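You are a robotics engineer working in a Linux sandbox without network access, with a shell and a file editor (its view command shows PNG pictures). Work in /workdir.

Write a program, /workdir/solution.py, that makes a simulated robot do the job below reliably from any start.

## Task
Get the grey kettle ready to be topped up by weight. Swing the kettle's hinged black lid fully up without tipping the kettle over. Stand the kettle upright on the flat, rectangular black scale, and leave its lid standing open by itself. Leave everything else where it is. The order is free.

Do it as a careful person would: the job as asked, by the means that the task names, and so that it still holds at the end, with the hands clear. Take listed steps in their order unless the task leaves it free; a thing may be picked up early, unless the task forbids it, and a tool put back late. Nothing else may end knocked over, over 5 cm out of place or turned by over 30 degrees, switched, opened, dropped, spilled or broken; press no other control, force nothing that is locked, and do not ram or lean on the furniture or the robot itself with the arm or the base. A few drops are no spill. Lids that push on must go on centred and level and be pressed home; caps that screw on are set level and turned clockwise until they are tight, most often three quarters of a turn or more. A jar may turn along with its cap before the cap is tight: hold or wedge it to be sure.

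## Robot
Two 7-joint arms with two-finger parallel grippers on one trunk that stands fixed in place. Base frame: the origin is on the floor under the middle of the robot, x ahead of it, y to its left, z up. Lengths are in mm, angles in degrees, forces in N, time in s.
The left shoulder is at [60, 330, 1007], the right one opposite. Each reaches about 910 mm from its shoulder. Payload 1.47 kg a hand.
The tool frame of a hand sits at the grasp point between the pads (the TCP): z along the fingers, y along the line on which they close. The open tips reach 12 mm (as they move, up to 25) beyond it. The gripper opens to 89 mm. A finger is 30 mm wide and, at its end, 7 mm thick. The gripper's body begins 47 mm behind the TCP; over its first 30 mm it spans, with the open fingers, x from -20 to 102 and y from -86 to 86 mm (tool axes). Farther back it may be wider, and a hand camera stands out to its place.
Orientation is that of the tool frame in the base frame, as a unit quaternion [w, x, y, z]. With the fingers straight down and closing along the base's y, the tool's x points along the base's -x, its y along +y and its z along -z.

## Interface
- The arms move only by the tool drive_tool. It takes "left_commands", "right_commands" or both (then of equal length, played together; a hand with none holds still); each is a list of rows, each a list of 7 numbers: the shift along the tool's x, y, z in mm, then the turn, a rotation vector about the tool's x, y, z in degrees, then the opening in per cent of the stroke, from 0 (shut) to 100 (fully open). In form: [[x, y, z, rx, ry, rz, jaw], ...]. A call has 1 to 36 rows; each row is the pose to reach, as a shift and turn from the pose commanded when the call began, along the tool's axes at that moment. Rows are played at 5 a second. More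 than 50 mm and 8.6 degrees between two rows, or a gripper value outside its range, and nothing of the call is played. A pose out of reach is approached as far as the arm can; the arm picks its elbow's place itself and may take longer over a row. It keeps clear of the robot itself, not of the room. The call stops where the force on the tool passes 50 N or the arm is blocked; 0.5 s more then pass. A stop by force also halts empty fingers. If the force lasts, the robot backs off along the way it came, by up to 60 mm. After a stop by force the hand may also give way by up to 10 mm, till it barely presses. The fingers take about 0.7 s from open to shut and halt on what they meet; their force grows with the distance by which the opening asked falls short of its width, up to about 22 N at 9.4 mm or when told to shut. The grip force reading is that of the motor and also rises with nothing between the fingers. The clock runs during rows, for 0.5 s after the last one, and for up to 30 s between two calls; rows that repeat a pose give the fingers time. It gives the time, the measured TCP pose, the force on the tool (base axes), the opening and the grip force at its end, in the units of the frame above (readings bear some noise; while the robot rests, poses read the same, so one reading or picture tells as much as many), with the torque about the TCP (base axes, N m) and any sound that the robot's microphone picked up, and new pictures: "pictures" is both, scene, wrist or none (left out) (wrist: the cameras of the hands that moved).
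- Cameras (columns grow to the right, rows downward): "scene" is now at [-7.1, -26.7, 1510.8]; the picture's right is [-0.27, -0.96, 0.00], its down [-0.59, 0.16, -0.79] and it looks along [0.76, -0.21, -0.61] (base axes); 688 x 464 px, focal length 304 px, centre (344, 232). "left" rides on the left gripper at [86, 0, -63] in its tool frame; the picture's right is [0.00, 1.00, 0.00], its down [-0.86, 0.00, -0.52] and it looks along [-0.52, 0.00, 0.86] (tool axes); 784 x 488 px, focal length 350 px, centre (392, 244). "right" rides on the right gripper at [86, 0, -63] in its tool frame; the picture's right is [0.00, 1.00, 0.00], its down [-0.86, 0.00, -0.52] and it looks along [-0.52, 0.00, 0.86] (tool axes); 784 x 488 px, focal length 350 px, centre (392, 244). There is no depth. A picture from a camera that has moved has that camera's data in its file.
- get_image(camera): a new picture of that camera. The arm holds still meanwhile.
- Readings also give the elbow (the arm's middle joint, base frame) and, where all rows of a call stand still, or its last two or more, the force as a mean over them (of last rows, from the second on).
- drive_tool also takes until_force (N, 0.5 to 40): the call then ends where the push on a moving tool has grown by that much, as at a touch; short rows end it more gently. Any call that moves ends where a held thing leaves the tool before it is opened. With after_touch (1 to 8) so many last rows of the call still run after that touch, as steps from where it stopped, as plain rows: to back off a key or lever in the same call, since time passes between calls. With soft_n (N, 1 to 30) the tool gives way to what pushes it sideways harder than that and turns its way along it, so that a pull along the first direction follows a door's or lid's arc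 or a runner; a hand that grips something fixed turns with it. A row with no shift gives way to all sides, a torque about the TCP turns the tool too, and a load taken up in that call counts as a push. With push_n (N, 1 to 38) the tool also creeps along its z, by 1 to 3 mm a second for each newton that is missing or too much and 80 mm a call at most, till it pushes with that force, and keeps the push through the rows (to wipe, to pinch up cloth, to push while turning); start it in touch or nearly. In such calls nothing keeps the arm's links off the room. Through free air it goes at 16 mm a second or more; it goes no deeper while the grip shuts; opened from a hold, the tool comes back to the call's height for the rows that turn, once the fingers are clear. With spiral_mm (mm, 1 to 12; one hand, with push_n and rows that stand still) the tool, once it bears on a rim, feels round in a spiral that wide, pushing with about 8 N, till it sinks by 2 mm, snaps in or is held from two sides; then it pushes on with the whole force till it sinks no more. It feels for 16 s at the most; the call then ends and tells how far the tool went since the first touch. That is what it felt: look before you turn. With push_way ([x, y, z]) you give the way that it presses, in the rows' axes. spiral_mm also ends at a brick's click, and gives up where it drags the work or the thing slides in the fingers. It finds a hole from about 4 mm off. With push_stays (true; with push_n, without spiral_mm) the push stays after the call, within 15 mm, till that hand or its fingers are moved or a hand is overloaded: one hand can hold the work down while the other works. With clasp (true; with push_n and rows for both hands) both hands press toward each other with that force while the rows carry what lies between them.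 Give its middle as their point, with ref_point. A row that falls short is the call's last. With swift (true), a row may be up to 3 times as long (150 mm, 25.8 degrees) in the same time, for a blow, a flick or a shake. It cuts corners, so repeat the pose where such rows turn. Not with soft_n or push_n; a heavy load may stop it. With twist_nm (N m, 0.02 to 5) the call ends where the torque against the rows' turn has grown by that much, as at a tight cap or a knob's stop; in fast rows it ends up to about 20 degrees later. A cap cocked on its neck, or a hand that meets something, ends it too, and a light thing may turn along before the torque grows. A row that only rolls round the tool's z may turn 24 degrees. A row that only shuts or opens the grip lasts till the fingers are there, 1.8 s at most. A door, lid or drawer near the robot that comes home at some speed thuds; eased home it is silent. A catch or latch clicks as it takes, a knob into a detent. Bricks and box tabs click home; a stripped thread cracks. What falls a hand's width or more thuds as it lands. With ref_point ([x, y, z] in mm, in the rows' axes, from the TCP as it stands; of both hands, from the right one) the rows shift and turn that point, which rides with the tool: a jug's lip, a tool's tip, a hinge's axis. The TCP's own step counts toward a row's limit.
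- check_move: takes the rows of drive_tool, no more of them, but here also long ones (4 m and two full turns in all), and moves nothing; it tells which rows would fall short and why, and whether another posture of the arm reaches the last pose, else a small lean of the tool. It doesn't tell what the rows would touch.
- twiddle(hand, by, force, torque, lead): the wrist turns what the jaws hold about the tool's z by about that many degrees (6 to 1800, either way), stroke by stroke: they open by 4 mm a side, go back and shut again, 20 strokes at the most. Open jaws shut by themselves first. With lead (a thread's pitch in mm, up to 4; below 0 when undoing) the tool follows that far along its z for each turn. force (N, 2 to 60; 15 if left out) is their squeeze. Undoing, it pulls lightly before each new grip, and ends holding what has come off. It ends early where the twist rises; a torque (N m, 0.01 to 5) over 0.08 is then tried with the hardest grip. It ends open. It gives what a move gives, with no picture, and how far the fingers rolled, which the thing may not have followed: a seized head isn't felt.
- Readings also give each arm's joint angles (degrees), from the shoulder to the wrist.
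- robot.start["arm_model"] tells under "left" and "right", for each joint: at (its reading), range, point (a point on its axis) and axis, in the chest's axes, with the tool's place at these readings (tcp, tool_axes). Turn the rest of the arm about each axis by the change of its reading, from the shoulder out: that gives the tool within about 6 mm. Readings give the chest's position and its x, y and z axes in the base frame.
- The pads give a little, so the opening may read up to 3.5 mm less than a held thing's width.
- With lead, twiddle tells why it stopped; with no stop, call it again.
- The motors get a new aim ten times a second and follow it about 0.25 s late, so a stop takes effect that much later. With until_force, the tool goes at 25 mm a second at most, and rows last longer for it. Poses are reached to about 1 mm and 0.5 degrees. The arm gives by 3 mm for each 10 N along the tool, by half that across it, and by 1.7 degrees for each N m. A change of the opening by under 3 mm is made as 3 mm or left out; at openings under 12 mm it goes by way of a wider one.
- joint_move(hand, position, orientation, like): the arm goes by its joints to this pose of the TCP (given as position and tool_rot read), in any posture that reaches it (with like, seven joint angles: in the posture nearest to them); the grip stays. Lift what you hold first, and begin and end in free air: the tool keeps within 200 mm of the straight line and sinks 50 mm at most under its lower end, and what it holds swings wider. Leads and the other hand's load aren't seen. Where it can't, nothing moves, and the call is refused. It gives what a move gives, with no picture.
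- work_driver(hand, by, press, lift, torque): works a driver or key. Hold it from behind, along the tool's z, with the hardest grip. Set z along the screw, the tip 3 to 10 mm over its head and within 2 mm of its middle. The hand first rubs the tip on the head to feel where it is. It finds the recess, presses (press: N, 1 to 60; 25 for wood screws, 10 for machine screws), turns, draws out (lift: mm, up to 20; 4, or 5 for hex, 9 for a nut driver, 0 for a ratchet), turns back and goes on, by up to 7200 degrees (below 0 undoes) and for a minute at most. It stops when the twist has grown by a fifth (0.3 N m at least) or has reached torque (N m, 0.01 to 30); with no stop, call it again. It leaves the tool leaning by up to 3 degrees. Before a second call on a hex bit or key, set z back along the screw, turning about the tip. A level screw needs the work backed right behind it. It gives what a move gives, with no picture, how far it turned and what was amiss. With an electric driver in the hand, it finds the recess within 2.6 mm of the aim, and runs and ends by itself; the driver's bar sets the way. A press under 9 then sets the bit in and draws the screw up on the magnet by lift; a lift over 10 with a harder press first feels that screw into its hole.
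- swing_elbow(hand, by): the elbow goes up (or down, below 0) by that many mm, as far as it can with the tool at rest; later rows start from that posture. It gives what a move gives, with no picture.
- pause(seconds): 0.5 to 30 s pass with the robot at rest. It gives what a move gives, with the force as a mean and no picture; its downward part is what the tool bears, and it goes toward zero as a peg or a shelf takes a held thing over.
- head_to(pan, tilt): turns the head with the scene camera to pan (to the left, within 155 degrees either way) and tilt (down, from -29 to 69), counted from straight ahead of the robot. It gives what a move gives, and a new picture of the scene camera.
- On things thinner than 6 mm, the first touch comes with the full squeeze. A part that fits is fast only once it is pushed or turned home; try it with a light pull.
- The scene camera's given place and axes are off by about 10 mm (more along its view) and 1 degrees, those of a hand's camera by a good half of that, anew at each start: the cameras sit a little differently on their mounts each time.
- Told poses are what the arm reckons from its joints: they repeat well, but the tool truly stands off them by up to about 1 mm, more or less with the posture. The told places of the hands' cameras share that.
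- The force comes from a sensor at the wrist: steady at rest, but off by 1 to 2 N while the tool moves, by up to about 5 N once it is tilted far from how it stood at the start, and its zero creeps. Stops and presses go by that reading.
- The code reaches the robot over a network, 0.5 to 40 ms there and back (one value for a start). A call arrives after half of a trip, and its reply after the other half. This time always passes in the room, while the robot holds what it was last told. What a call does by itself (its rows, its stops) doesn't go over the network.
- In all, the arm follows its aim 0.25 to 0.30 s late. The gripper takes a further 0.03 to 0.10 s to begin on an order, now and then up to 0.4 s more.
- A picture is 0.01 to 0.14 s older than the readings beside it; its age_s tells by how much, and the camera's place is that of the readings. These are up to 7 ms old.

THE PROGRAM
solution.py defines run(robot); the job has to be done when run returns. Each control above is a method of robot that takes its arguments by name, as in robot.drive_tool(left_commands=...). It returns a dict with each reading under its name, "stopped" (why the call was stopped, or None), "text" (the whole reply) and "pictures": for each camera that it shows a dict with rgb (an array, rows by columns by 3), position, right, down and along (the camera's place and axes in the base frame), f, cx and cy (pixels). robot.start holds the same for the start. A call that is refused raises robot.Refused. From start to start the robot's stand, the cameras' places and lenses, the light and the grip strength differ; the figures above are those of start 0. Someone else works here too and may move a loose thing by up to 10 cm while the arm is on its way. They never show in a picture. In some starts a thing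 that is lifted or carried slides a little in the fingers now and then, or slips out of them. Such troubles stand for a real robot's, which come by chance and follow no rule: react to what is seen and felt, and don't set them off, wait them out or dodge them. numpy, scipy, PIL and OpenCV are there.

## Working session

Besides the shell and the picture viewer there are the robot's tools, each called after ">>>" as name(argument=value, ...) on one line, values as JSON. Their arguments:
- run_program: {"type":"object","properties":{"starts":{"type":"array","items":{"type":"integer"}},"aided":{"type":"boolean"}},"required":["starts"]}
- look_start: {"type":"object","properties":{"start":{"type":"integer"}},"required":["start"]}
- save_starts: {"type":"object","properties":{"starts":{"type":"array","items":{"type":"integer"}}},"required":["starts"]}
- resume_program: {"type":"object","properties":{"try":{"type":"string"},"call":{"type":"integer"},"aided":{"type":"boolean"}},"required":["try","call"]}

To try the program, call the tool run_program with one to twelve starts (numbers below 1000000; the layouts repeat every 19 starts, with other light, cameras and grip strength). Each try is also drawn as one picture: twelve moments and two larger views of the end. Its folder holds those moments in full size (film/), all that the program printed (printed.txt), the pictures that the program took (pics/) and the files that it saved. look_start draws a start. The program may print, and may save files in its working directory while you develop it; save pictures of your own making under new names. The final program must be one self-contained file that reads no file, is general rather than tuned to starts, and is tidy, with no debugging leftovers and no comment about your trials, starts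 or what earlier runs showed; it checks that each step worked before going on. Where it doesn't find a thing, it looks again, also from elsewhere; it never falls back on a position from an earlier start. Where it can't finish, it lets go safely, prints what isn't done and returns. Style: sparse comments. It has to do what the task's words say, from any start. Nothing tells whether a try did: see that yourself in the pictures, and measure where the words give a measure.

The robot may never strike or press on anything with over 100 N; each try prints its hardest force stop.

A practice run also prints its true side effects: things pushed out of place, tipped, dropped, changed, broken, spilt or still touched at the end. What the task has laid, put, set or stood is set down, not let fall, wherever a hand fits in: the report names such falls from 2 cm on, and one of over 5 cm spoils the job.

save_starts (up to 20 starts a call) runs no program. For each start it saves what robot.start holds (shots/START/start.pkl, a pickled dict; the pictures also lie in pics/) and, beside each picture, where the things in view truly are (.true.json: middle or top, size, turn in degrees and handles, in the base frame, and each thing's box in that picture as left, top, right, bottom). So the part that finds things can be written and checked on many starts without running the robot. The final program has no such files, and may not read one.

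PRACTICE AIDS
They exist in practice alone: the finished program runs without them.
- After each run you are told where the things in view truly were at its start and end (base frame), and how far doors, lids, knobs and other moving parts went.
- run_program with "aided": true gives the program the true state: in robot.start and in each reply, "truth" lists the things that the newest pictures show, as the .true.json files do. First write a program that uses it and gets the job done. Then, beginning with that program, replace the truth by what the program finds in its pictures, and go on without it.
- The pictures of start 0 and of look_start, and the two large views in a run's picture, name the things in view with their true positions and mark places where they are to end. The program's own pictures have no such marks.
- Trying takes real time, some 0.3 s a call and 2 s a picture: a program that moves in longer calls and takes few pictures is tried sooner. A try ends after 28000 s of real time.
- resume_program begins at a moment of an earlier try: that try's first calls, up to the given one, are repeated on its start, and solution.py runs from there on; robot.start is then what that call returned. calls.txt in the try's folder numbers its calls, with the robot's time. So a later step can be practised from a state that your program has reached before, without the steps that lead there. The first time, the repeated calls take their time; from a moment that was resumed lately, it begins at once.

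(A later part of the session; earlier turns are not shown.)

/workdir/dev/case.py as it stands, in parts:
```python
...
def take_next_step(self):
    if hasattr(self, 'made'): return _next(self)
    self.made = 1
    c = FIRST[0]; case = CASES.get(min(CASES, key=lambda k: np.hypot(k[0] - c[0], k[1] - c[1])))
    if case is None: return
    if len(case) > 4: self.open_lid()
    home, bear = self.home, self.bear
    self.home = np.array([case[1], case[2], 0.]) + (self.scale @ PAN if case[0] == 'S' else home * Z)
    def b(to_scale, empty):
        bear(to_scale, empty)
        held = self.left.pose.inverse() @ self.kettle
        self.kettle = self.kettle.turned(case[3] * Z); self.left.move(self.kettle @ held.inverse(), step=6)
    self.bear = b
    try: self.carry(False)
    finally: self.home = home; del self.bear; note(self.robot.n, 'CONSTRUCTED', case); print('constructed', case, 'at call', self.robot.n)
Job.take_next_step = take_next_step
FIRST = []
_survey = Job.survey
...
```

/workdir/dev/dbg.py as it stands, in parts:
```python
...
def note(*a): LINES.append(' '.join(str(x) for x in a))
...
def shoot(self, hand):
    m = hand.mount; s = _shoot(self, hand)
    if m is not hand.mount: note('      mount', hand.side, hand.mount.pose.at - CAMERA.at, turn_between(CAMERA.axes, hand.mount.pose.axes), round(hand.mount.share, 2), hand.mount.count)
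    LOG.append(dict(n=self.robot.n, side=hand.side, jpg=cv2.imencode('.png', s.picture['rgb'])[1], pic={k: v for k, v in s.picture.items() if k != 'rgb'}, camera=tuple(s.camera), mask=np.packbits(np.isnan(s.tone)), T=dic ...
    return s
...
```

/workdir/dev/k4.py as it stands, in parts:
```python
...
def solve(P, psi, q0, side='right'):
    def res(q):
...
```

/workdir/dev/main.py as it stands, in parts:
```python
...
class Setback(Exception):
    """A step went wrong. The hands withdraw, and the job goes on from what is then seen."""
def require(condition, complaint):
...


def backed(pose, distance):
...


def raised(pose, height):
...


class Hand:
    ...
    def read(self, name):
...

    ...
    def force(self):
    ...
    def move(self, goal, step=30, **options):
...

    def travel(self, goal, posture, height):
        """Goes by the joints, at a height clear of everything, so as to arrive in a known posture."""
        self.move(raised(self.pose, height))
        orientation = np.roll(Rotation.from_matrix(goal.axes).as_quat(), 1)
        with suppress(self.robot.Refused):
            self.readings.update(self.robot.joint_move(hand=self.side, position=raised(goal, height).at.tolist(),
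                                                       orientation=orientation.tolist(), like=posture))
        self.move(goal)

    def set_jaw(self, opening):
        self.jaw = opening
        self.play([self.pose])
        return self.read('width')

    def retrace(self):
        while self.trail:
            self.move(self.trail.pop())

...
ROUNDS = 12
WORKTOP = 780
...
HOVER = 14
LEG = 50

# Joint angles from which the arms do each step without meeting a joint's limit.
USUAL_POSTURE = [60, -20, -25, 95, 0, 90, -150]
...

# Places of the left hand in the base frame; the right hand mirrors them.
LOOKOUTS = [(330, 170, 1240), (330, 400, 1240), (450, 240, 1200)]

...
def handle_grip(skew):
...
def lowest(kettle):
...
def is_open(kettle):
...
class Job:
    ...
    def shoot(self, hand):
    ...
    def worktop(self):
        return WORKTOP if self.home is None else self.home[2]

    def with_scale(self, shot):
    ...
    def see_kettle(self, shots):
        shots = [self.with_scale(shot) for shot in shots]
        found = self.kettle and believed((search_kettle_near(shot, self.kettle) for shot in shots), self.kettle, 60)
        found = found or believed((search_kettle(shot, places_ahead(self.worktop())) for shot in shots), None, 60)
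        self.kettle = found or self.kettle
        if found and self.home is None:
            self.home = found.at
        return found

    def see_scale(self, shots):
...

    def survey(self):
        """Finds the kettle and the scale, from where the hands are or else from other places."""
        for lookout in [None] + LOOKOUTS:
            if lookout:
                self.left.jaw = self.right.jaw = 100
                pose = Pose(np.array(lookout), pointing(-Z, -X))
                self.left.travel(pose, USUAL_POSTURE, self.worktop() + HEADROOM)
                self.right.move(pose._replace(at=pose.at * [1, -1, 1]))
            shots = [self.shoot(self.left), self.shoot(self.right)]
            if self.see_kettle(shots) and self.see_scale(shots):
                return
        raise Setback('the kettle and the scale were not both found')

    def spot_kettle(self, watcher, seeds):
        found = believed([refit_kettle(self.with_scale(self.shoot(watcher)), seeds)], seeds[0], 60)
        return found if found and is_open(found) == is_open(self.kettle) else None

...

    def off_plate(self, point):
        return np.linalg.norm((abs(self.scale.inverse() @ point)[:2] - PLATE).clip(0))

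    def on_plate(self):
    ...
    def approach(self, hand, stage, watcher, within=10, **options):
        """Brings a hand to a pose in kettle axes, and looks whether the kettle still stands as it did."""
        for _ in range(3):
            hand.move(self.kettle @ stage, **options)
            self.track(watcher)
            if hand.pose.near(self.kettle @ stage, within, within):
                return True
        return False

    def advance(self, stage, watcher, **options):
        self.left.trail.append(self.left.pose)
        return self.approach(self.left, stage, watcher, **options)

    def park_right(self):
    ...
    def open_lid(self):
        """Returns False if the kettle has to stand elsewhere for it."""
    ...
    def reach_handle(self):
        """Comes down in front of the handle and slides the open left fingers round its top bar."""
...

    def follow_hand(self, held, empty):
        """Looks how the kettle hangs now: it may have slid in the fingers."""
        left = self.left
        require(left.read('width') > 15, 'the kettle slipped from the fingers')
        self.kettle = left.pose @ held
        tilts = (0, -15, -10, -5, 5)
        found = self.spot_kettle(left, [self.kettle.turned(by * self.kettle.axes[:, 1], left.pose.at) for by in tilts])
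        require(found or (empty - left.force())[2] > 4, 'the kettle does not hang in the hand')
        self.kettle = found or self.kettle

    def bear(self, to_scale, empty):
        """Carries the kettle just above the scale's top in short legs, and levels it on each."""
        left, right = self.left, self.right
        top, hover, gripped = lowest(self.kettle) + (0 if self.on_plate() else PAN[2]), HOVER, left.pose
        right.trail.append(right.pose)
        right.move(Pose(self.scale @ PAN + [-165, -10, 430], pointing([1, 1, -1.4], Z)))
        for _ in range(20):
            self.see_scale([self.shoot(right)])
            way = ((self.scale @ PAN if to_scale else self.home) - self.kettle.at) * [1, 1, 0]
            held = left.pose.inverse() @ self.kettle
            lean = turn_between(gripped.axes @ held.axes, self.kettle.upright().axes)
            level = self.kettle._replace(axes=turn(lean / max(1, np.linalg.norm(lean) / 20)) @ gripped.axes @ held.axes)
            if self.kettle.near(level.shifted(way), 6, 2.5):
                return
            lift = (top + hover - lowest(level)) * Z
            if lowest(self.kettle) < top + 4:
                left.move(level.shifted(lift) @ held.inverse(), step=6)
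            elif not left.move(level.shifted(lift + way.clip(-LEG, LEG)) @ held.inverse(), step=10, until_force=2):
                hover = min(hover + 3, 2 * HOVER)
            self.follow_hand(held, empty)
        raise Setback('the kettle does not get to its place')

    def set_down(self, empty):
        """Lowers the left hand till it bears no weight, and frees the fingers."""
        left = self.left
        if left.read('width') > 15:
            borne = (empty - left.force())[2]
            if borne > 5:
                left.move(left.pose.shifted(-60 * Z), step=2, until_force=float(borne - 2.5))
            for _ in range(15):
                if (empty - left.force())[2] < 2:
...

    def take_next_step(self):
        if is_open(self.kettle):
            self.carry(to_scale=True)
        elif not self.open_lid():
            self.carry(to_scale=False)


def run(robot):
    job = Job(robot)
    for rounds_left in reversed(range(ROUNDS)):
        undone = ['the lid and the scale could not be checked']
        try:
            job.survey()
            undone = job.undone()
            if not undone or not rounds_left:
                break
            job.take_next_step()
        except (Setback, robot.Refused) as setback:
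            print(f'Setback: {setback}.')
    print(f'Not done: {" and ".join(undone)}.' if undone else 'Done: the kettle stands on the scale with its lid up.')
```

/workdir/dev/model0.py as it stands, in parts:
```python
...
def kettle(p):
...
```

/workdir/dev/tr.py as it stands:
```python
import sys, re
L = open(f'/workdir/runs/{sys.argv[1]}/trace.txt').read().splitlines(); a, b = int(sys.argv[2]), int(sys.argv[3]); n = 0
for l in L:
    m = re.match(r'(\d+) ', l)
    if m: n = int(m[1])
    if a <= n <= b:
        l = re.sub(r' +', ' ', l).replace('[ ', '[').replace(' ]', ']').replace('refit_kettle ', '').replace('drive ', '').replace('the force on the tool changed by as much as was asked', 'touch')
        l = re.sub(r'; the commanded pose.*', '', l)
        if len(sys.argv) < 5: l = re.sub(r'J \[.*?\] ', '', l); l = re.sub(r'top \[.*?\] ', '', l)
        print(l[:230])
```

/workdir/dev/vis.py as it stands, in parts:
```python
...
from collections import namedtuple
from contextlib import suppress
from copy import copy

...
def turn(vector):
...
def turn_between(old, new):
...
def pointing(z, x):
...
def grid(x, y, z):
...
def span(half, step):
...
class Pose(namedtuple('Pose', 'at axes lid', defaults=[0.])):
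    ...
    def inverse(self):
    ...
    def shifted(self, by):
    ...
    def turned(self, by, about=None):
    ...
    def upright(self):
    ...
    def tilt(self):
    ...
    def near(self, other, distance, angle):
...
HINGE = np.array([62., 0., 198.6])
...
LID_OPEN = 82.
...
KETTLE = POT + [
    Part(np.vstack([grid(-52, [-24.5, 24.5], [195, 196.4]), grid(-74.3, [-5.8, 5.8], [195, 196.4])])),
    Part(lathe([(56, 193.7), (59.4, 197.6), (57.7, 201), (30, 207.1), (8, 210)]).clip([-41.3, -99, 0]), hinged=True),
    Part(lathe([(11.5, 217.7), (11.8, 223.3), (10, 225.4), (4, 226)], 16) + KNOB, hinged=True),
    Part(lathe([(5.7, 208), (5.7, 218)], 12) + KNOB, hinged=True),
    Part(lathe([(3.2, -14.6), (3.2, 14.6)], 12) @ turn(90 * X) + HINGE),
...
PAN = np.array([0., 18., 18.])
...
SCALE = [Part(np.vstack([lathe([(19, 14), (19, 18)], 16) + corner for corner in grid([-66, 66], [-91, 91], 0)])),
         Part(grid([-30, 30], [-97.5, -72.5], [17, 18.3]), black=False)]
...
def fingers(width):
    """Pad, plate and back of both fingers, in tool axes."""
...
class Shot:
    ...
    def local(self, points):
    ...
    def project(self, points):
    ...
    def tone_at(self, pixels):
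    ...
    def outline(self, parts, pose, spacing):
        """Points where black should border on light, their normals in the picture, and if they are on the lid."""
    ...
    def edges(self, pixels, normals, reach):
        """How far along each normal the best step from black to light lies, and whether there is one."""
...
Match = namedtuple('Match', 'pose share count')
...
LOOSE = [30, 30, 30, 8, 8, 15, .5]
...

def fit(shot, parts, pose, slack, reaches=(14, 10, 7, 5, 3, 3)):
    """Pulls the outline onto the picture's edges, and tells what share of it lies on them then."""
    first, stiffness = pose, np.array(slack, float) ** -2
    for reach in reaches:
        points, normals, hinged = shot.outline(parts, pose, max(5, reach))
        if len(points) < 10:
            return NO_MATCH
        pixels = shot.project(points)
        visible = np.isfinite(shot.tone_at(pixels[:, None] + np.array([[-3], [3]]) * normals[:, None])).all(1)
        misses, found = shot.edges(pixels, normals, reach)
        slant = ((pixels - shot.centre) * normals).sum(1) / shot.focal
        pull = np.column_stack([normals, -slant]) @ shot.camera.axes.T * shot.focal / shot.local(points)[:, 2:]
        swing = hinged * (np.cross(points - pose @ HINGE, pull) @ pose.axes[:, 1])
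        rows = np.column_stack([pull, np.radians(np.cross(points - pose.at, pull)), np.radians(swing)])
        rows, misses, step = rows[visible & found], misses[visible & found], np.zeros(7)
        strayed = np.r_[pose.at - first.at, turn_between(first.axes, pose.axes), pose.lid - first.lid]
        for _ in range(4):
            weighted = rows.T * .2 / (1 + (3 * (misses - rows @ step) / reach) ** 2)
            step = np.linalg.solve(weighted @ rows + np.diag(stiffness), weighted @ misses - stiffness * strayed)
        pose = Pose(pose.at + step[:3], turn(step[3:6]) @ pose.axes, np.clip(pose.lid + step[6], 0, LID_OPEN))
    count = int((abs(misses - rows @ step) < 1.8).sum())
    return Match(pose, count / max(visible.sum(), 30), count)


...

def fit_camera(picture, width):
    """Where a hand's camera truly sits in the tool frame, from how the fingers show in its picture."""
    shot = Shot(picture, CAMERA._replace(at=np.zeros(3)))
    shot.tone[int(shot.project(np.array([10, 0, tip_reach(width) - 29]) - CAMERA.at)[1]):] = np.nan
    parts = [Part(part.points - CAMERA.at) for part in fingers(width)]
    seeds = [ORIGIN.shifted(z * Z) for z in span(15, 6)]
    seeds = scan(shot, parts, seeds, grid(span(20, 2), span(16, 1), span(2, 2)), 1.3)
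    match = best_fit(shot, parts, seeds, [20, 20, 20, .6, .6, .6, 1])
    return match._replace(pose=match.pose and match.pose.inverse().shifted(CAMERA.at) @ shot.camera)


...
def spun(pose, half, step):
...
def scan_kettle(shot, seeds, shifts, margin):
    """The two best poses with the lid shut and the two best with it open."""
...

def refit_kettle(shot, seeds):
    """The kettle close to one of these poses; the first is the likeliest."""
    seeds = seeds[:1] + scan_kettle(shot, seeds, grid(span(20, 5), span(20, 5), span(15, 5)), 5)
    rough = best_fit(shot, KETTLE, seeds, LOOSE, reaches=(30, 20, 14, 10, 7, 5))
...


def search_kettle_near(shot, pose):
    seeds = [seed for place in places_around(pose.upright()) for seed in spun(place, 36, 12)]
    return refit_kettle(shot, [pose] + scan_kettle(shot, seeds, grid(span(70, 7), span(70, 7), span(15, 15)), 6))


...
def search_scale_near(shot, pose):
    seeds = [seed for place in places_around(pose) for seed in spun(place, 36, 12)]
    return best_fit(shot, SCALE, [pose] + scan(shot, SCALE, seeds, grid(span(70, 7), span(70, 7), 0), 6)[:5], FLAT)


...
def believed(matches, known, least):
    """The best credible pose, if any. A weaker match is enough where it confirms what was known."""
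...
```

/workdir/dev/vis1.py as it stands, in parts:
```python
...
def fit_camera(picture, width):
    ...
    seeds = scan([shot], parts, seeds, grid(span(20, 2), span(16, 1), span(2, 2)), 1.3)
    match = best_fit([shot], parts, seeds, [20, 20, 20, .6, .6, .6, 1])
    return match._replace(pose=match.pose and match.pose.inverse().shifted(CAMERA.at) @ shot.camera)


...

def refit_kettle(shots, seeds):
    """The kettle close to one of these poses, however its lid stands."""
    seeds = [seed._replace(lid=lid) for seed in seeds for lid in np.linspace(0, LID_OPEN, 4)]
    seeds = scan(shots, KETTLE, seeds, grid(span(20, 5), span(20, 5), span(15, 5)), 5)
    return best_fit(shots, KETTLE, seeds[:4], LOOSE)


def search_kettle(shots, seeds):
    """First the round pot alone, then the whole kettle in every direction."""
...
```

```bash
cd /workdir; export OMP_NUM_THREADS=1 OPENBLAS_NUM_THREADS=1; python3 dev/tr.py 018_start36 14 29 j | cut -c1-200 | grep -v "^ S "; echo; python3 dev/tr.py 018_start30 14 72 | cut -c1-170 | grep -v "^ S "
```

```text
15 left t 29.9 [590.4 -196.9 952.4] J [90 55 -48 83 -70 40 36] F [0.7 -0.1 0.8] w 52.8 
 K 1 0.72 149 [593.6 -110.1 773.1] tilt 0.6 lid 0.0 err [-1. 1.3 0.1] top [0.4 -0.3 0.1] [0.5 0.4 0.4] low 772 true tilt 0 low 773 lid -0.0 1.1
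17 pause [0.7 -0.1 0.7]
18 left t 33.3 [590.2 -197. 951.7] J [90 55 -48 83 -70 40 36] F [0.4 -0.5 0.8] w 25.7 
19 right t 37.6 [448.8 97.3 1219.8] J [-3 -15 45 107 17 39 -8] F [0.4 0. 0.] w 88.8 
21 left t 39.8 [588.5 -196.5 983.] J [90 52 -49 84 -70 40 34] F [0.7 -0.5 -8.3] w 25.1 
 K 1 0.86 123 [614.8 -105.3 813.6] tilt 6.7 lid 0.0 err [21.7 7.2 13.6] top [1.6 -4.3 12.3] [3.5 -5.7 -3.9] low 805 true tilt 1 low 800 lid -0.0 1.3
24 left t 45.0 [618.9 -136.1 981.3] J [88 45 -51 93 -74 31 37] F [0.7 -0.2 -8.2] w 25.1 
 K 1 0.87 123 [623.4 -54. 805.7] tilt 0.5 lid 0.0 err [4.1 -1. 21.7] top [5.5 -2. 21.7] [0.3 0.4 -3.] low 805 true tilt 7 low 784 lid -0.0 0.9
27 left t 47.8 [620.5 -120. 981.4] J [90 44 -54 96 -76 28 40] F [0.8 -0.7 -8.2] w 25.7 stopped in row 3 (left hand): touch
 K 1 0.86 124 [621.8 -40.2 804.8] tilt 0.7 lid 0.0 err [1.1 -2.2 22.8] top [2.5 -0.4 22.8] [-0.5 0.4 -1.5] low 804 true tilt 7 low 782 lid -0.0 1.1

15 left t 32.0 [587.8 -187.2 952.6] F [0.7 1.3 2.5] w 52.7 
 K 1 0.66 150 [593.2 -100.4 772.8] tilt 0.5 lid 0.0 err [1.3 2. -0.2] [0.2 0.5 -0.5] low 772 true tilt 0 low 773 lid -0.0 0.9
17 pause [0.6 1.1 2.4]
18 left t 35.4 [587.4 -187.5 952.] F [0.5 0.8 2.3] w 25.6 
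19 right t 39.5 [454.3 107.3 1221.7] F [-0.2 0. 0.1] w 88.8 
21 left t 42.0 [586.1 -187.4 984.2] F [0.6 1.2 -6.4] w 25.6 
 K 1 0.86 124 [607.7 -96.5 814.2] tilt 6.3 lid 0.0 err [16.8 6. 13.2] [3.1 -5.6 -2.1] low 806 true tilt 1 low 801 lid -0.0 0.9
24 left t 46.8 [613.2 -127.8 979.7] F [0.6 1.1 -6.8] w 25.6 
 K 1 0.87 124 [617. -45.3 804.3] tilt 0.2 lid 0.0 err [1.9 -0.4 20.3] [0.2 0. -1.6] low 804 true tilt 6 low 784 lid -0.0 1.1
27 left t 49.8 [613.2 -113.5 979.9] F [0.4 1. -6.8] w 25.6 stopped in row 3 (left hand): touch
 K 1 0.85 123 [619.1 -31.6 803.8] tilt 0.0 lid 0.0 err [4. -0.6 19.8] [0. 0. -2.4] low 804 true tilt 6 low 784 lid -0.0 1.0
30 left t 52.2 [613.3 -113.2 979.4] F [0.7 0.7 -6.5] w 25.6 stopped in row 1 (left hand): touch
 K 1 0.84 123 [618.9 -31.2 803.4] tilt 0.1 lid 0.0 err [4. -0.8 20.4] [-0. -0.1 -2.3] low 803 true tilt 6 low 783 lid -0.0 1.2
33 left t 55.0 [613.1 -112.1 980.6] F [0.3 1.2 -6.7] w 25.6 stopped in row 2 (left hand): touch
 K 1 0.85 124 [620.2 -29.9 804.8] tilt 0.3 lid 0.0 err [5.1 -1. 20.8] [0.1 -0.3 -2.5] low 804 true tilt 6 low 784 lid -0.0 0.9
36 left t 57.3 [613. -109.8 981.] F [0.5 0.9 -6.] w 25.6 stopped in row 2 (left hand): touch
 K 1 0.85 122 [620.8 -27.3 805.5] tilt 0.5 lid 0.0 err [5.7 -0.3 20.5] [0.3 -0.4 -2.9] low 805 true tilt 6 low 785 lid -0.0 0.9
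39 left t 59.7 [612.6 -109.3 981.1] F [0.4 0.2 -6.5] w 25.6 stopped in row 2 (left hand): touch
 K 1 0.85 122 [622.1 -28.9 804.5] tilt 0.5 lid 0.0 err [7.5 -1.4 21.5] [-0.4 -0.2 -3.9] low 804 true tilt 7 low 783 lid -0.0 1.0
42 left t 62.1 [613.3 -108.4 981.5] F [0.8 1.8 -6.6] w 25.6 stopped in row 2 (left hand): touch
 K 1 0.85 123 [618.3 -26.2 805.3] tilt 0.3 lid 0.0 err [3.5 -0.2 20.3] [0. 0.3 -2.5] low 805 true tilt 6 low 785 lid -0.0 1.2
45 left t 66.5 [610.4 -59.2 993.5] F [0.4 1. -7.] w 25.6 
 K 1 0.86 125 [613. 21.6 816.7] tilt 0.7 lid 0.0 err [1.1 -1.9 19.7] [-0.4 0.5 -1.7] low 816 true tilt 6 low 797 lid -0.0 0.9
48 left t 70.5 [613.4 -10. 994.5] F [0.5 1. -6.9] w 25.6 
 K 1 0.85 123 [617.3 71.8 818.2] tilt 0.2 lid 0.0 err [2. -1.3 19.2] [-0.2 0.1 -1.6] low 818 true tilt 6 low 799 lid -0.0 0.9
51 left t 74.3 [613.5 34.2 993.9] F [0.5 1.1 -6.9] w 25.6 
 K 1 0.86 122 [623.6 116.3 817.5] tilt 0.3 lid 0.0 err [8.3 -0.7 18.5] [0. -0.3 -3.9] low 817 true tilt 5 low 799 lid -0.0 0.9
54 left t 76.6 [608.2 34.7 994.6] F [0.3 1.1 -6.8] w 25.6 
 K 1 0.84 114 [613.5 118. 819.1] tilt 0.3 lid 0.0 err [3.6 0.5 19.1] [0.3 0.1 -2.3] low 819 true tilt 6 low 800 lid -0.0 0.9
57 left t 78.9 [608.3 34.6 994.7] F [0.4 1. -7.] w 25.6 
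58 pause [0.2 1.1 -6.9]
59 left t 82.7 [607.9 34.5 979.] F [0.1 0.8 -5.3] w 25.6 stopped in row 11 (left hand): touch
60 pause [-0.1 0.8 -4.6]
61 left t 84.7 [608.2 34. 979.2] F [-0.5 0.1 -2.6] w 25.6 
62 pause [-0.2 0. -2.2]
63 left t 86.7 [607.9 33.9 978.2] F [-0.3 -0.2 -0.2] w 25.6 
64 pause [-0.3 -0.2 0.]
65 left t 88.7 [607.5 34.1 976.4] F [-0.6 -0.2 1.3] w 25.6 
66 pause [-0.3 -0.5 1.2]
67 left t 92.2 [607.6 34.7 975.9] F [0.4 1.1 2.1] w 53.1 
68 left t 94.0 [549.9 32.1 987.5] F [0.6 1.1 2.1] w 53.1 
69 right t 98.3 [444.3 -402.8 1222.3] F [0. 0.2 -0.3] w 88.8 
70 left t 99.7 [470.8 38.5 1004.6] F [0.3 1.2 2.] w 53.1 
71 left t 101.2 [436. 63.1 1085.8] F [-0.2 0.7 1.1] w 53.1 
72 left t 102.8 [444.6 103. 1184.8] F [-0.3 0.3 1.] w 53.1 
72 CONSTRUCTED ('S', 0, 0, 0)
 K search_kettle_near 1 0.95 202 [605.9 115.1 790.1] tilt 0.2 lid 0.0 err [-0.4 -1.3 -0.9] [-0.1 0.1 -0.] low 790 true tilt 0 low 791 lid -0.0 1.6
 K search_kettle_near 1 0.94 85 [604.4 114.6 786.6] tilt 0.5 lid 0.1 err [-1.9 -1.8 -4.4] [-0.5 0.2 0.4] low 786 true tilt 0 low 791 lid -0.0 1.4
```

View /workdir/runs/018_start36/film.png

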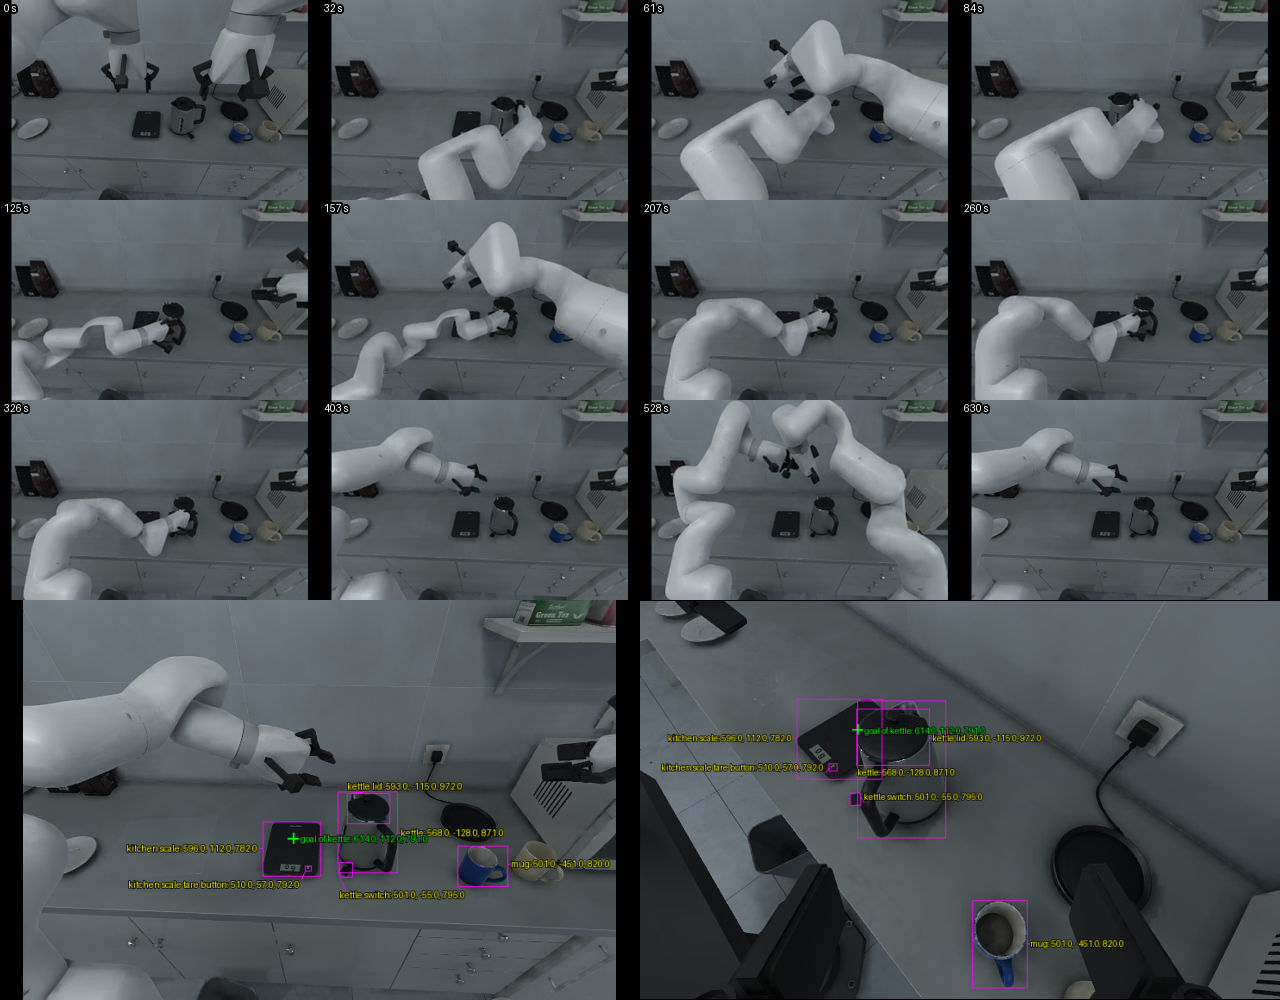

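```bash
cd /workdir; grep -n "stopped" runs/018_start36/trace.txt | grep -v "as much as was asked" | cut -c1-330; python3 dev/tr.py 018_start36 101 135 j | cut -c1-200 | grep -v "^ S "
```

```text
402:374 drive right t 527.8 [ 540.8  -29.1 1182.4] J [ 32  35  29  37 -45 117 -75] F [-0.2  1.3  0.9] w 48.8 stopped in row 2 (left hand): the force on the tool passed its limit at 50 N (the readings are from after the stop) (hand on the other arm); the commanded pose is now the measured one OUT 
101 left t 156.6 [519.6 -147.9 952.3] J [149 -105 -90 115 -166 29 -28] F [-0.2 0.9 -2.7] w 25.7 
102 pause [0.7 -0.1 -0.6]
103 left t 159.9 [519.5 -147.8 951.1] J [149 -104 -90 115 -166 29 -27] F [0.3 0.4 0.5] w 53.1 
104 left t 161.4 [487. -98.2 957.1] J [138 -103 -93 127 -165 30 -26] F [0.4 0.4 0.4] w 53.1 
105 right t 165.1 [384.3 -314.6 1231.6] J [4 -56 -18 138 37 63 -64] F [0. -0.2 0.8] w 88.8 
106 left t 166.5 [454.8 -32.9 998.1] J [124 -80 -90 135 -140 16 -35] F [0.2 0.5 0.4] w 53.1 
107 left t 168.2 [460.2 -4. 1084.1] J [116 -11 -97 120 -109 -36 -19] F [0.2 0.5 0.2] w 53.1 
108 left t 169.7 [500.6 62.6 1169.6] J [135 -17 -117 90 -136 -54 12] F [0.2 0.5 0.3] w 53.1 
 K search_kettle_near 1 0.89 212 [595.5 -112.4 772.] tilt 0.3 lid 0.1 err [-2.2 -2. -1.] top [-1.3 -2.1 -1.] [0. 0.3 -0.4] low 772 true tilt 0 low 773 lid -0.0 1.5
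 K search_kettle_near 1 0.83 94 [595.8 -109.8 771.2] tilt 0.4 lid 0.0 err [-1.9 0.6 -1.8] top [-0.4 0.5 -1.8] [0. 0.4 -0.2] low 771 true tilt 0 low 773 lid -0.0 1.2
111 left t 174.0 [500.9 61.5 1252.8] J [150 -20 -124 66 -149 -65 32] F [0.1 0.4 0.2] w 0.0 
112 REFUSED joint_move it found no way there; nothing moved
113 left t 175.5 [548.9 57.8 1222.5] J [177 -49 -130 24 -163 -82 33] F [-0.2 0.6 0.4] w 0.0 OUT 
114 right t 176.4 [384.4 -314.5 1252.4] J [4 -54 -18 134 37 64 -62] F [0.4 -0.2 0.5] w 48.8 
115 REFUSED joint_move it found no way there; nothing moved
116 right t 179.9 [542.7 -25.3 1159.7] J [35 32 20 46 -40 112 -75] F [-5.6 -18.3 4.6] w 48.8 
 K 1 0.96 167 [598.4 -112.5 772.7] tilt 0.3 lid 0.0 err [0.6 -2.1 -0.3] top [0.6 -1. -0.3] [-0.3 -0. -0.6] low 772 true tilt 0 low 773 lid -0.0 0.3
118 check right hand would fall short: row 1, 2 (row 1: the arm would meet the other arm; short by 173.0 mm and 3.0 degrees; another posture of the arm reaches 
119 check right hand would fall short: row 1, 2 (row 1: the arm would meet the other arm; short by 174.0 mm and 13.0 degrees; another posture of the arm reaches
120 check right hand would fall short: row 1, 2 (row 1: the arm would meet the other arm; short by 174.0 mm and 25.0 degrees; another posture of the arm reaches
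121 right t 181.4 [542.5 -25.3 1159.7] J [35 32 20 46 -40 111 -75] F [-5.5 -18.1 4.7] w 48.8 
122 right t 182.2 [541.2 -20.8 1174.1] J [43 46 16 19 -45 123 -83] F [3. -20.9 0.8] w 48.8 OUT 
123 right t 183.1 [540.2 -21.2 1173.] J [43 46 16 18 -45 123 -82] F [4.1 -20. 2.4] w 48.8 
124 right t 186.8 [455.9 -404.1 1231.3] J [-7 -30 -24 120 47 75 -84] F [0.5 0. 0.9] w 88.8 
125 right t 187.7 [447.9 -412. 1222.2] J [-8 -32 -24 123 47 74 -84] F [0.5 -0.4 0.8] w 88.8 
126 left t 189.0 [547.3 58.1 1225.5] J [176 -49 -128 24 -164 -83 33] F [0.1 0.7 0.3] w 53.1 OUT 
127 joint left t 193.2 [503.4 30.2 1253.] J [-4 18 22 63 -135 -68 27] F [0.1 0.3 0.4] w 53.1 
128 left t 194.7 [502.6 29.6 1162.5] J [-10 12 24 90 -123 -58 6] F [0.2 0.5 0.6] w 53.1 
 K 1 0.92 226 [595.5 -111.5 771.2] tilt 0.3 lid 0.1 err [-2.2 -1.1 -1.8] top [-1.4 -1.7 -1.8] [0.2 0.3 -0.4] low 771 true tilt 0 low 773 lid -0.0 0.3
130 check every row is in reach
131 left t 196.6 [463.5 14.8 1062.2] J [-16 7 26 131 -84 -53 -43] F [0.3 0.2 0.5] w 53.1 
 K 1 0.85 227 [596.7 -113. 771.8] tilt 0.2 lid 0.1 err [-1. -2.6 -1.2] top [-0.7 -2.1 -1.2] [-0.1 0.1 -0.6] low 772 true tilt 0 low 773 lid -0.0 0.5
133 left t 198.7 [457.7 -26.5 981.4] J [-8 27 31 143 -47 -64 -90] F [0.1 0.4 0.6] w 53.1 
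 K 1 0.85 267 [597.5 -112.8 772.5] tilt 0.1 lid 0.0 err [-0.2 -2.4 -0.5] top [-0.2 -2.1 -0.5] [-0.1 -0. -0.4] low 772 true tilt 0 low 773 lid -0.0 0.4
135 left t 203.1 [488. -98.7 961.1] J [6 36 32 135 -23 -62 -102] F [0.2 0.5 0.6] w 53.1 
 K 1 0.87 246 [598.2 -112.4 772.5] tilt 0.4 lid 0.0 err [0.5 -2. -0.5] top [-0.2 -0.9 -0.5] [-0.3 -0.2 -0.5] low 772 true tilt 0 low 773 lid -0.0 0.9
```

```bash
cd /workdir; python3 dev/tr.py 017_start40 37 52 | cut -c1-190 | grep -v "^ S "; echo; python3 dev/tr.py 017_start34 39 48 | cut -c1-190 | grep -v "^ S "; echo;  python3 dev/tr.py 017_start41 39 48 | cut -c1-190 | grep -v "^ S "; echo; python3 dev/tr.py 017_start38 108 122 j | cut -c1-200 | grep -v "^ S "
```

```text
37 left t 61.5 [426.3 -196.8 1062.9] F [0.5 0.7 0.4] w 53.5 
 K 1 0.86 266 [603.9 -147.4 773.2] tilt 0.2 lid 82.0 err [1.3 0.2 0.2] [0.1 -0.2 -0.4] low 773 true tilt 0 low 773 lid 82.0 0.4
39 left t 63.7 [458.3 -224.7 982.3] F [0.3 0.6 0.2] w 53.5 
 K 1 0.85 308 [603.3 -148.2 773.1] tilt 0.2 lid 82.0 err [0.7 -0.7 0.1] [0. 0.2 -0.4] low 773 true tilt 0 low 773 lid 82.0 0.5
41 left t 66.7 [490.1 -229. 973.5] F [0.3 0.8 0.4] w 53.5 stopped in row 5 (left hand): touch
 K 1 0.77 294 [568.9 -194.1 773.1] tilt 0.2 lid 82.0 err [0.8 -0.5 0.1] [-0.1 0.1 -0.2] low 773 true tilt 0 low 773 lid 82.0 0.9
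43 left t 69.1 [490.8 -236.5 972.6] F [-1.8 -0.2 0.2] w 53.5 stopped in row 2 (left hand): touch
 K 1 0.8 348 [564. -195.9 773.2] tilt 0.1 lid 82.0 err [0.4 0.5 0.2] [0.1 0.1 0.1] low 773 true tilt 0 low 773 lid 81.9 0.7
45 left t 71.0 [491.6 -237. 973.3] F [-1.8 0.2 0.9] w 53.5 stopped in row 1 (left hand): touch
 K 1 0.8 338 [565.9 -197.7 773.3] tilt 0.1 lid 82.0 err [1.1 -0.2 0.3] [-0.1 -0.1 0.1] low 773 true tilt 0 low 773 lid 81.9 0.8
47 left t 73.2 [459.9 -223.6 980.9] F [0.5 0.5 0.4] w 53.5 
48 left t 74.7 [425.6 -197.5 1063.4] F [0. 0.4 0.3] w 53.5 
49 left t 76.3 [432.2 -157.8 1162.8] F [0.3 0.5 0.4] w 53.5 
 K search_kettle_near 1 0.75 201 [566.1 -197. 771.6] tilt 0.1 lid 81.7 err [1.4 0.5 -1.4] [-0.1 0.1 0.3] low 771 true tilt 0 low 773 lid 81.9 1.8
 K search_kettle_near 1 0.88 107 [566. -192.7 771.2] tilt 0.3 lid 82.0 err [1.3 4.7 -1.8] [0.2 0.2 0.5] low 771 true tilt 0 low 773 lid 81.9 1.3
52 right t 81.3 [415.6 -496.4 1221.6] F [0. 1.2 2.3] w 88.8 

39 left t 63.4 [468. -211.3 982.] F [-0.4 0.1 -0.2] w 53.2 
 K 1 0.87 325 [613.3 -137.7 772.5] tilt 0.3 lid 81.9 err [-0.1 -0.1 -0.5] [-0.1 0.3 -0.] low 772 true tilt 0 low 773 lid 81.8 0.4
41 left t 66.8 [510. -218.5 970.8] F [-0.3 0.1 -0.4] w 53.2 stopped in row 6 (left hand): touch
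 K 1 0.12 39 [639.7 -194.5 771.4] tilt 2.2 lid 0.1 err [50.6 40. -1.6] [1.9 -1.1 -29.1] low 769 true tilt 0 low 773 lid 2.9 0.5
43 left t 68.6 [468.3 -210.5 982.3] F [-0.2 0. -0.5] w 53.2 
44 left t 70.1 [434.6 -184.9 1063.8] F [-0.2 0.2 -0.3] w 53.2 
45 left t 71.7 [442.1 -144.3 1162.6] F [-0.2 -0.1 -0.4] w 53.2 
 K search_kettle_near 1 0.9 128 [589.1 -233. 776.4] tilt 0.5 lid 0.6 err [-0. 1.6 3.4] [0.1 -0.5 0.4] low 776 true tilt 0 low 773 lid 2.9 1.8
 K search_kettle_near 1 0.85 104 [591.9 -234.5 774.7] tilt 0.5 lid 0.4 err [2.8 -0. 1.7] [0.1 -0.5 -0.5] low 774 true tilt 0 low 773 lid 2.9 1.3
48 left t 76.8 [442.2 -144.6 1252.5] F [-0.1 0. -0.4] w 0.0 

39 left t 63.2 [441.8 -193.1 982.] F [-0.4 0. 0.8] w 53.4 
 K 1 0.86 313 [588.8 -123.5 772.3] tilt 0.4 lid 82.0 err [0.5 0.2 -0.7] [-0. 0.4 -0.] low 772 true tilt 0 low 773 lid 81.9 0.5
41 left t 67.5 [507.1 -205.4 964.5] F [-0.7 0.1 0.9] w 53.4 stopped in row 9 (left hand): touch
 K 1 0.16 57 [612. -178.1 760.8] tilt 18.0 lid 0.0 err [22.6 27.7 -12.2] [-12.1 13.6 -26.5] low 737 true tilt 0 low 773 lid 81.8 0.5
43 left t 69.4 [442. -193.5 982.] F [-1. -0.4 1.1] w 53.4 
44 left t 71.0 [410.5 -165.3 1061.8] F [-0.5 0.1 0.2] w 53.4 
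45 left t 72.5 [416.1 -126.3 1162.] F [-0.4 0.2 0.3] w 53.4 
 K search_kettle_near 1 0.78 189 [590. -205.7 769.7] tilt 0.7 lid 81.7 err [0.6 0.1 -3.3] [-0.3 0.6 -0.1] low 769 true tilt 0 low 773 lid 81.8 2.0
 K search_kettle_near 1 0.87 110 [590.5 -202.1 767.7] tilt 0.4 lid 82.0 err [1.1 3.6 -5.3] [0.1 0.3 0.4] low 767 true tilt 0 low 773 lid 81.8 1.4
48 right t 77.6 [439.9 -505.9 1219.7] F [0.2 0.2 -0.2] w 88.9 

109 pause [-2.1 0.4 1.8]
110 left t 184.6 [660.8 -226.9 952.] J [57 67 -2 46 -90 65 21] F [-1.8 0.1 2.3] w 25.6 
111 right t 189.1 [511.1 78.7 1214.7] J [-108 5 151 102 0 37 -3] F [0.1 -0.4 0.2] w 88.8 
113 left t 191.2 [660.4 -227.6 984.3] J [57 64 -2 46 -88 65 18] F [-2. 0.3 -6.7] w 25.6 
 K 1 0.89 204 [654.2 -147.1 803.4] tilt 1.5 lid 81.5 err [0.5 -3.4 1.4] top [1.3 1.8 1.4] [-1.5 0.2 -0.2] low 801 true tilt 1 low 802 lid 81.9 1.1
116 left t 194.6 [672. -203.5 983.6] J [56 60 -3 54 -90 63 21] F [-2.1 0. -4.9] w 31.6 stopped in row 4 (left hand): touch
 K 1 0.86 143 [674.7 -151.4 794.9] tilt 11.1 lid 82.0 err [9. -27.7 22.9] top [-7.5 6.9 19.2] [-10. -4.7 1.1] low 780 true tilt 13 low 772 lid 81.5 1.1
119 left t 197.9 [682.9 -227. 983.] J [55 80 0 18 -83 66 -4] F [-1.8 0.3 -7.] w 27.2 OUT 
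 K 1 0.77 160 [666.5 -130.4 808.5] tilt 5.5 lid 81.2 err [-12.3 5. 11.5] top [5.8 -1.3 10.6] [1.8 5.2 -0.] low 801 true tilt 5 low 797 lid 81.8 1.3
122 left t 202.4 [676.4 -171.1 985.5] J [60 54 -13 64 -89 59 23] F [-1.9 0.4 -7.2] w 27.2 
 K 1 0.81 169 [676. -78.9 808.1] tilt 0.5 lid 80.7 err [1.3 2.1 2.1] top [0.9 0.2 2.1] [0.5 -0.1 -0.] low 807 true tilt 1 low 806 lid 81.9 1.1
```

```bash
cd /workdir; cp dev/vis.py dev/vis2.py; python3 - <<'E'
v = open('dev/vis.py').read()
v = v.replace("from contextlib import suppress\n", "")
old = v[v.index("def fit(shot, parts"):v.index("def fit_camera")]
new = '''def measure(shot, parts, pose, reach):
    """How far the outline misses the picture's edges, how that changes with the pose, and what is in view."""
    points, normals, hinged = shot.outline(parts, pose, max(5, reach))
    if len(points) < 10:
        return np.empty((0, 7)), [], []
    pixels = shot.project(points)
    visible = np.isfinite(shot.tone_at(pixels[:, None] + np.array([[-3], [3]]) * normals[:, None])).all(1)
    misses, found = shot.edges(pixels, normals, reach)
    slant = ((pixels - shot.centre) * normals).sum(1) / shot.focal
    pull = np.column_stack([normals, -slant]) @ shot.camera.axes.T * shot.focal / shot.local(points)[:, 2:]
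    swing = hinged * (np.cross(points - pose @ HINGE, pull) @ pose.axes[:, 1])
    rows = np.column_stack([pull, np.radians(np.cross(points - pose.at, pull)), np.radians(swing)])
    return rows[visible & found], misses[visible & found], visible


def fit(shots, parts, pose, slack, reaches=(14, 10, 7, 5, 3, 3)):
    """Pulls the outline onto the pictures' edges, and tells what share of it lies on them then."""
    first, stiffness = pose, np.array(slack, float) ** -2
    for reach in reaches:
        rows, misses, visible = map(np.concatenate, zip(*(measure(shot, parts, pose, reach) for shot in shots)))
        strayed = np.r_[pose.at - first.at, turn_between(first.axes, pose.axes), pose.lid - first.lid]
        step = np.zeros(7)
        for _ in range(4):
            weighted = rows.T * .2 / (1 + (3 * (misses - rows @ step) / reach) ** 2)
            step = np.linalg.solve(weighted @ rows + np.diag(stiffness), weighted @ misses - stiffness * strayed)
        pose = Pose(pose.at + step[:3], turn(step[3:6]) @ pose.axes, np.clip(pose.lid + step[6], 0, LID_OPEN))
    count = int((abs(misses - rows @ step) < 1.8).sum())
    return Match(pose, count / max(visible.sum(), 30), count)


def best_fit(shots, parts, seeds, slack, **options):
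    return max((fit(shots, parts, seed, slack, **options) for seed in seeds), key=merit)


'''
v = v.replace(old, new)
v = v.replace("match = best_fit(shot, parts, seeds,", "match = best_fit([shot], parts, seeds,")
v = v.replace("pose=match.pose and match.pose.inverse()", "pose=match.pose.inverse()")
old = v[v.index("def refit_kettle"):v.index("def search_kettle_near")]
new = '''def refit_kettle(shots, seeds):
    """The kettle close to one of these poses; the first is the likeliest."""
    seeds = seeds[:1] + scan_kettle(shots[0], seeds, grid(span(20, 5), span(20, 5), span(15, 5)), 5)
    rough = best_fit(shots, KETTLE, seeds, LOOSE, reaches=(30, 20, 14, 10, 7, 5))
    return fit(shots, KETTLE, rough.pose, LOOSE, reaches=(7, 5, 3, 3))


'''
v = v.replace(old, new).replace("return refit_kettle(shot, ", "return refit_kettle([shot], ").replace("return best_fit(shot, SCALE", "return best_fit([shot], SCALE")
open('dev/vis.py', 'w').write(v)

s = open('dev/main.py').read()
def sub(a, b, new):
    global s
    i = s.index(a); s = s[:i] + new + s[s.index(b, i):]
sub("    def travel(self", "    def set_jaw", '''    def travel(self, goal, posture, height):
        """Goes by the joints, at a height clear of everything, so as to arrive in a known posture."""
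        self.move(raised(self.pose, height))
        orientation = np.roll(Rotation.from_matrix(goal.axes).as_quat(), 1)
        self.readings.update(self.robot.joint_move(hand=self.side, position=raised(goal, height).at.tolist(),
                                                   orientation=orientation.tolist(), like=posture))
        self.move(goal)

    def give_way(self, empty, step):
        """Follows the load on the hand in small steps, till the force reads as it did with the hand empty."""
        for _ in range(15):
            load = self.force() - empty
            if np.linalg.norm(load) < 2:
                return
            self.move(self.pose.shifted(step * load / np.linalg.norm(load)))

''')
s = s.replace("return WORKTOP if self.home is None else self.home[2]", "return self.home.at[2] if self.home else WORKTOP")
s = s.replace('''        if found and self.home is None:
            self.home = found.at
''', '''        self.home = self.home or found
''')
sub("    def survey(self", "            if lookout:", '''    def survey(self, lookouts):
        """Finds the kettle and the scale from the first of these places that shows both."""
        for lookout in lookouts:
''')
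s = s.replace('''# Places of the left hand in the base frame; the right hand mirrors them.
LOOKOUTS = [(330''', '''# Places of the left hand in the base frame; the right hand mirrors them. None is where the hands are.
LOOKOUTS = [None, (330''')
sub("    def spot_kettle", "    def off_plate", '''    def spot_kettle(self, shots, seeds):
        found = believed([refit_kettle([self.with_scale(shot) for shot in shots], seeds)], seeds[0], 60)
        return found if found and is_open(found) == is_open(self.kettle) else None

    def track(self, watcher):
        found = self.spot_kettle([self.shoot(watcher)], [self.kettle] + spun(self.kettle, 6, 12))
        require(found and found.near(self.kettle, 25, 10), 'the kettle is not as it was')
        self.kettle = found

''')
s = s.replace('''                    return True
            return False
        finally:
''', '''                    return True
            return False
        except self.robot.Refused:
            return False
        finally:
''')
sub("    def follow_hand", "    def take_next_step", '''    def follow_hand(self, held, empty):
        """Looks where the scale is and how the kettle hangs: it may have slid in the fingers."""
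        left = self.left
        shots = [self.shoot(left), self.shoot(self.right)]
        borne = (empty - left.force())[2]
        require(left.read('width') > 15, 'the kettle slipped from the fingers')
        self.kettle = left.pose @ held
        self.see_scale(shots[1:])
        seeds = [self.kettle.turned(by * self.kettle.axes[:, 1], left.pose.at) for by in (0, -15, -10, -5, 5)]
        found = self.spot_kettle(shots, seeds)
        require(found or borne > 4, 'the kettle does not hang in the hand')
        self.kettle = found or self.kettle

    def bear(self, to_scale, empty):
        """Carries the kettle just above the scale's top in short legs, and straightens it on each."""
        left, right = self.left, self.right
        top, hover = lowest(self.kettle) + (0 if self.on_plate() else PAN[2]), HOVER
        taken = left.pose.inverse() @ self.kettle
        right.trail.append(right.pose)
        right.move(Pose(self.scale @ PAN + [-165, -10, 430], pointing([1, 1, -1.4], Z)))
        for _ in range(20):
            held = left.pose.inverse() @ self.kettle
            slid = turn_between(held.axes.T, taken.axes.T)
            straight = self.kettle._replace(axes=self.home.upright().axes @ turn(slid - slid.clip(-SLIDE, SLIDE)))
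            way = ((self.scale @ PAN if to_scale else self.home.at) - self.kettle.at) * [1, 1, 0]
            if self.kettle.near(straight.shifted(way), 6, 2.5):
                return
            if lowest(self.kettle) < top + 4:
                left.move(left.pose.shifted((top + hover - lowest(self.kettle)) * Z), step=6)
            else:
                goal = straight.shifted(way.clip(-LEG, LEG) + (top + hover - lowest(straight)) * Z)
                if not left.move(goal @ held.inverse(), step=10, until_force=2):
                    hover = min(hover + 3, 2 * HOVER)
            self.follow_hand(held, empty)
        raise Setback('the kettle does not get to its place')

    def set_down(self, empty):
        """Lowers the left hand till it bears no weight, and frees the fingers."""
        left = self.left
        borne = (empty - left.force())[2]
        if left.read('width') > 15:
            if borne > 5:
                left.move(left.pose.shifted(-60 * Z), step=2, until_force=float(borne - 2.5))
            left.give_way(empty, 1.5)
            left.set_jaw(60)
        else:
            left.move(left.pose.shifted(left.pose.axes @ [20, 0, -15]), step=6)
        for _ in range(3):
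            left.give_way(empty, 5)
            left.move(backed(left.pose, 20), step=10)

    def carry(self, to_scale):
        left = self.left
        self.park_right()
        try:
            self.reach_handle()
            gripped, empty = left.pose, left.force()
            try:
                require(20 < left.set_jaw(0) < 33, 'the handle was missed')
                self.bear(to_scale, empty)
            finally:
                carried = left.pose.upright() @ gripped.upright().inverse()
                left.trail = [carried @ pose for pose in left.trail[:-1]]
                self.set_down(empty)
        finally:
            self.right.retrace()
            left.retrace()

''')
s = s.replace("LEG = 50\n", "LEG = 50\nSLIDE = 18\n")
s = s[:s.index("def run(robot)")] + '''def run(robot):
    job, setbacks = Job(robot), 0
    for rounds_left in reversed(range(ROUNDS)):
        undone = ['the lid and the scale could not be checked']
        first = max(0, setbacks - 2) % len(LOOKOUTS)
        try:
            job.survey(LOOKOUTS[first:] + LOOKOUTS[1:first])
            undone = job.undone()
            if not undone or not rounds_left:
                break
            job.take_next_step()
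            setbacks = 0
        except (Setback, robot.Refused) as setback:
            setbacks += 1
            print(f'Setback: {setback}.')
    print(f'Not done: {" and ".join(undone)}.' if undone else 'Done: the kettle stands on the scale with its lid up.')
'''
open('dev/main.py', 'w').write(s)
c = open('dev/case.py').read()
c = c.replace("def survey(self):\n    _survey(self)", "def survey(self, l):\n    _survey(self, l)")
i = c.index("    home, bear = "); j = c.index("Job.take_next_step = take")
c = c[:i] + '''    home = self.home
    self.home = home.turned(case[3] * Z)._replace(at=np.array([case[1], case[2], home.at[2]]) + (self.scale @ PAN * [1, 1, 0] if case[0] == 'S' else 0))
    try: self.carry(False)
    except Setback: del self.made; raise
    finally: self.home = home; del FIRST[1:]; note(self.robot.n, 'CONSTRUCTED', case); print('constructed', case, 'at call', self.robot.n)
''' + c[j:]
c = c.replace("if len(case) > 4: self.open_lid()", "if len(case) > 4 and not is_open(self.kettle): del self.made; self.open_lid(); return")
open('dev/case.py', 'w').write(c)
d = open('dev/dbg.py').read()
d = d.replace("cv2.imencode('.png', s.picture['rgb'])[1]", "cv2.imencode('.jpg', s.picture['rgb'], [1, 97])[1]")
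open('dev/dbg.py', 'w').write(d)
E
cat > dev/c1.py <<'E'
CASES = {(591,-134): ('A', 740, -170, 8), (580,-87): ('A', 485, -70, -8), (608,-137): ('S', 0, -100, 0), (594,-143): ('S', 15, -70, 10), (652,-51): ('S', -10, -120, 0, 'open')}
E
cat dev/vis.py dev/main.py dev/dbg.py dev/case.py dev/c1.py > solution.py; python3 - <<'E'
import numpy as np
G = {}; exec(open('/workdir/dev/vis.py').read() + open('/workdir/dev/main.py').read(), G); globals().update(G)
K = Pose(np.array([600., -100, 800]), turn(-90 * Z)); H = K @ handle_grip(5); taken = H.inverse() @ K
for by in (10, 25):
    K2 = K.turned(by * K.axes[:, 1], H.at); held = H.inverse() @ K2
    slid = turn_between(held.axes.T, taken.axes.T)
    st = K2._replace(axes=K.axes @ turn(slid - slid.clip(-18, 18)))
    print(slid.round(1), st.tilt(), turn_between(K.axes, st.axes).round(1), turn_between(H.axes, (st @ held.inverse()).axes).round(1), by * K.axes[:, 1])
E
```

```text
[ 0. 10. -0.] 0.0 [0. 0. 0.] [-10.  -0.   0.] [1.00000000e+01 2.22044605e-15 0.00000000e+00]
[ 0. 25.  0.] 6.99999999999992 [7. 0. 0.] [-18.  -0.   0.] [2.50000000e+01 5.55111512e-15 0.00000000e+00]
```

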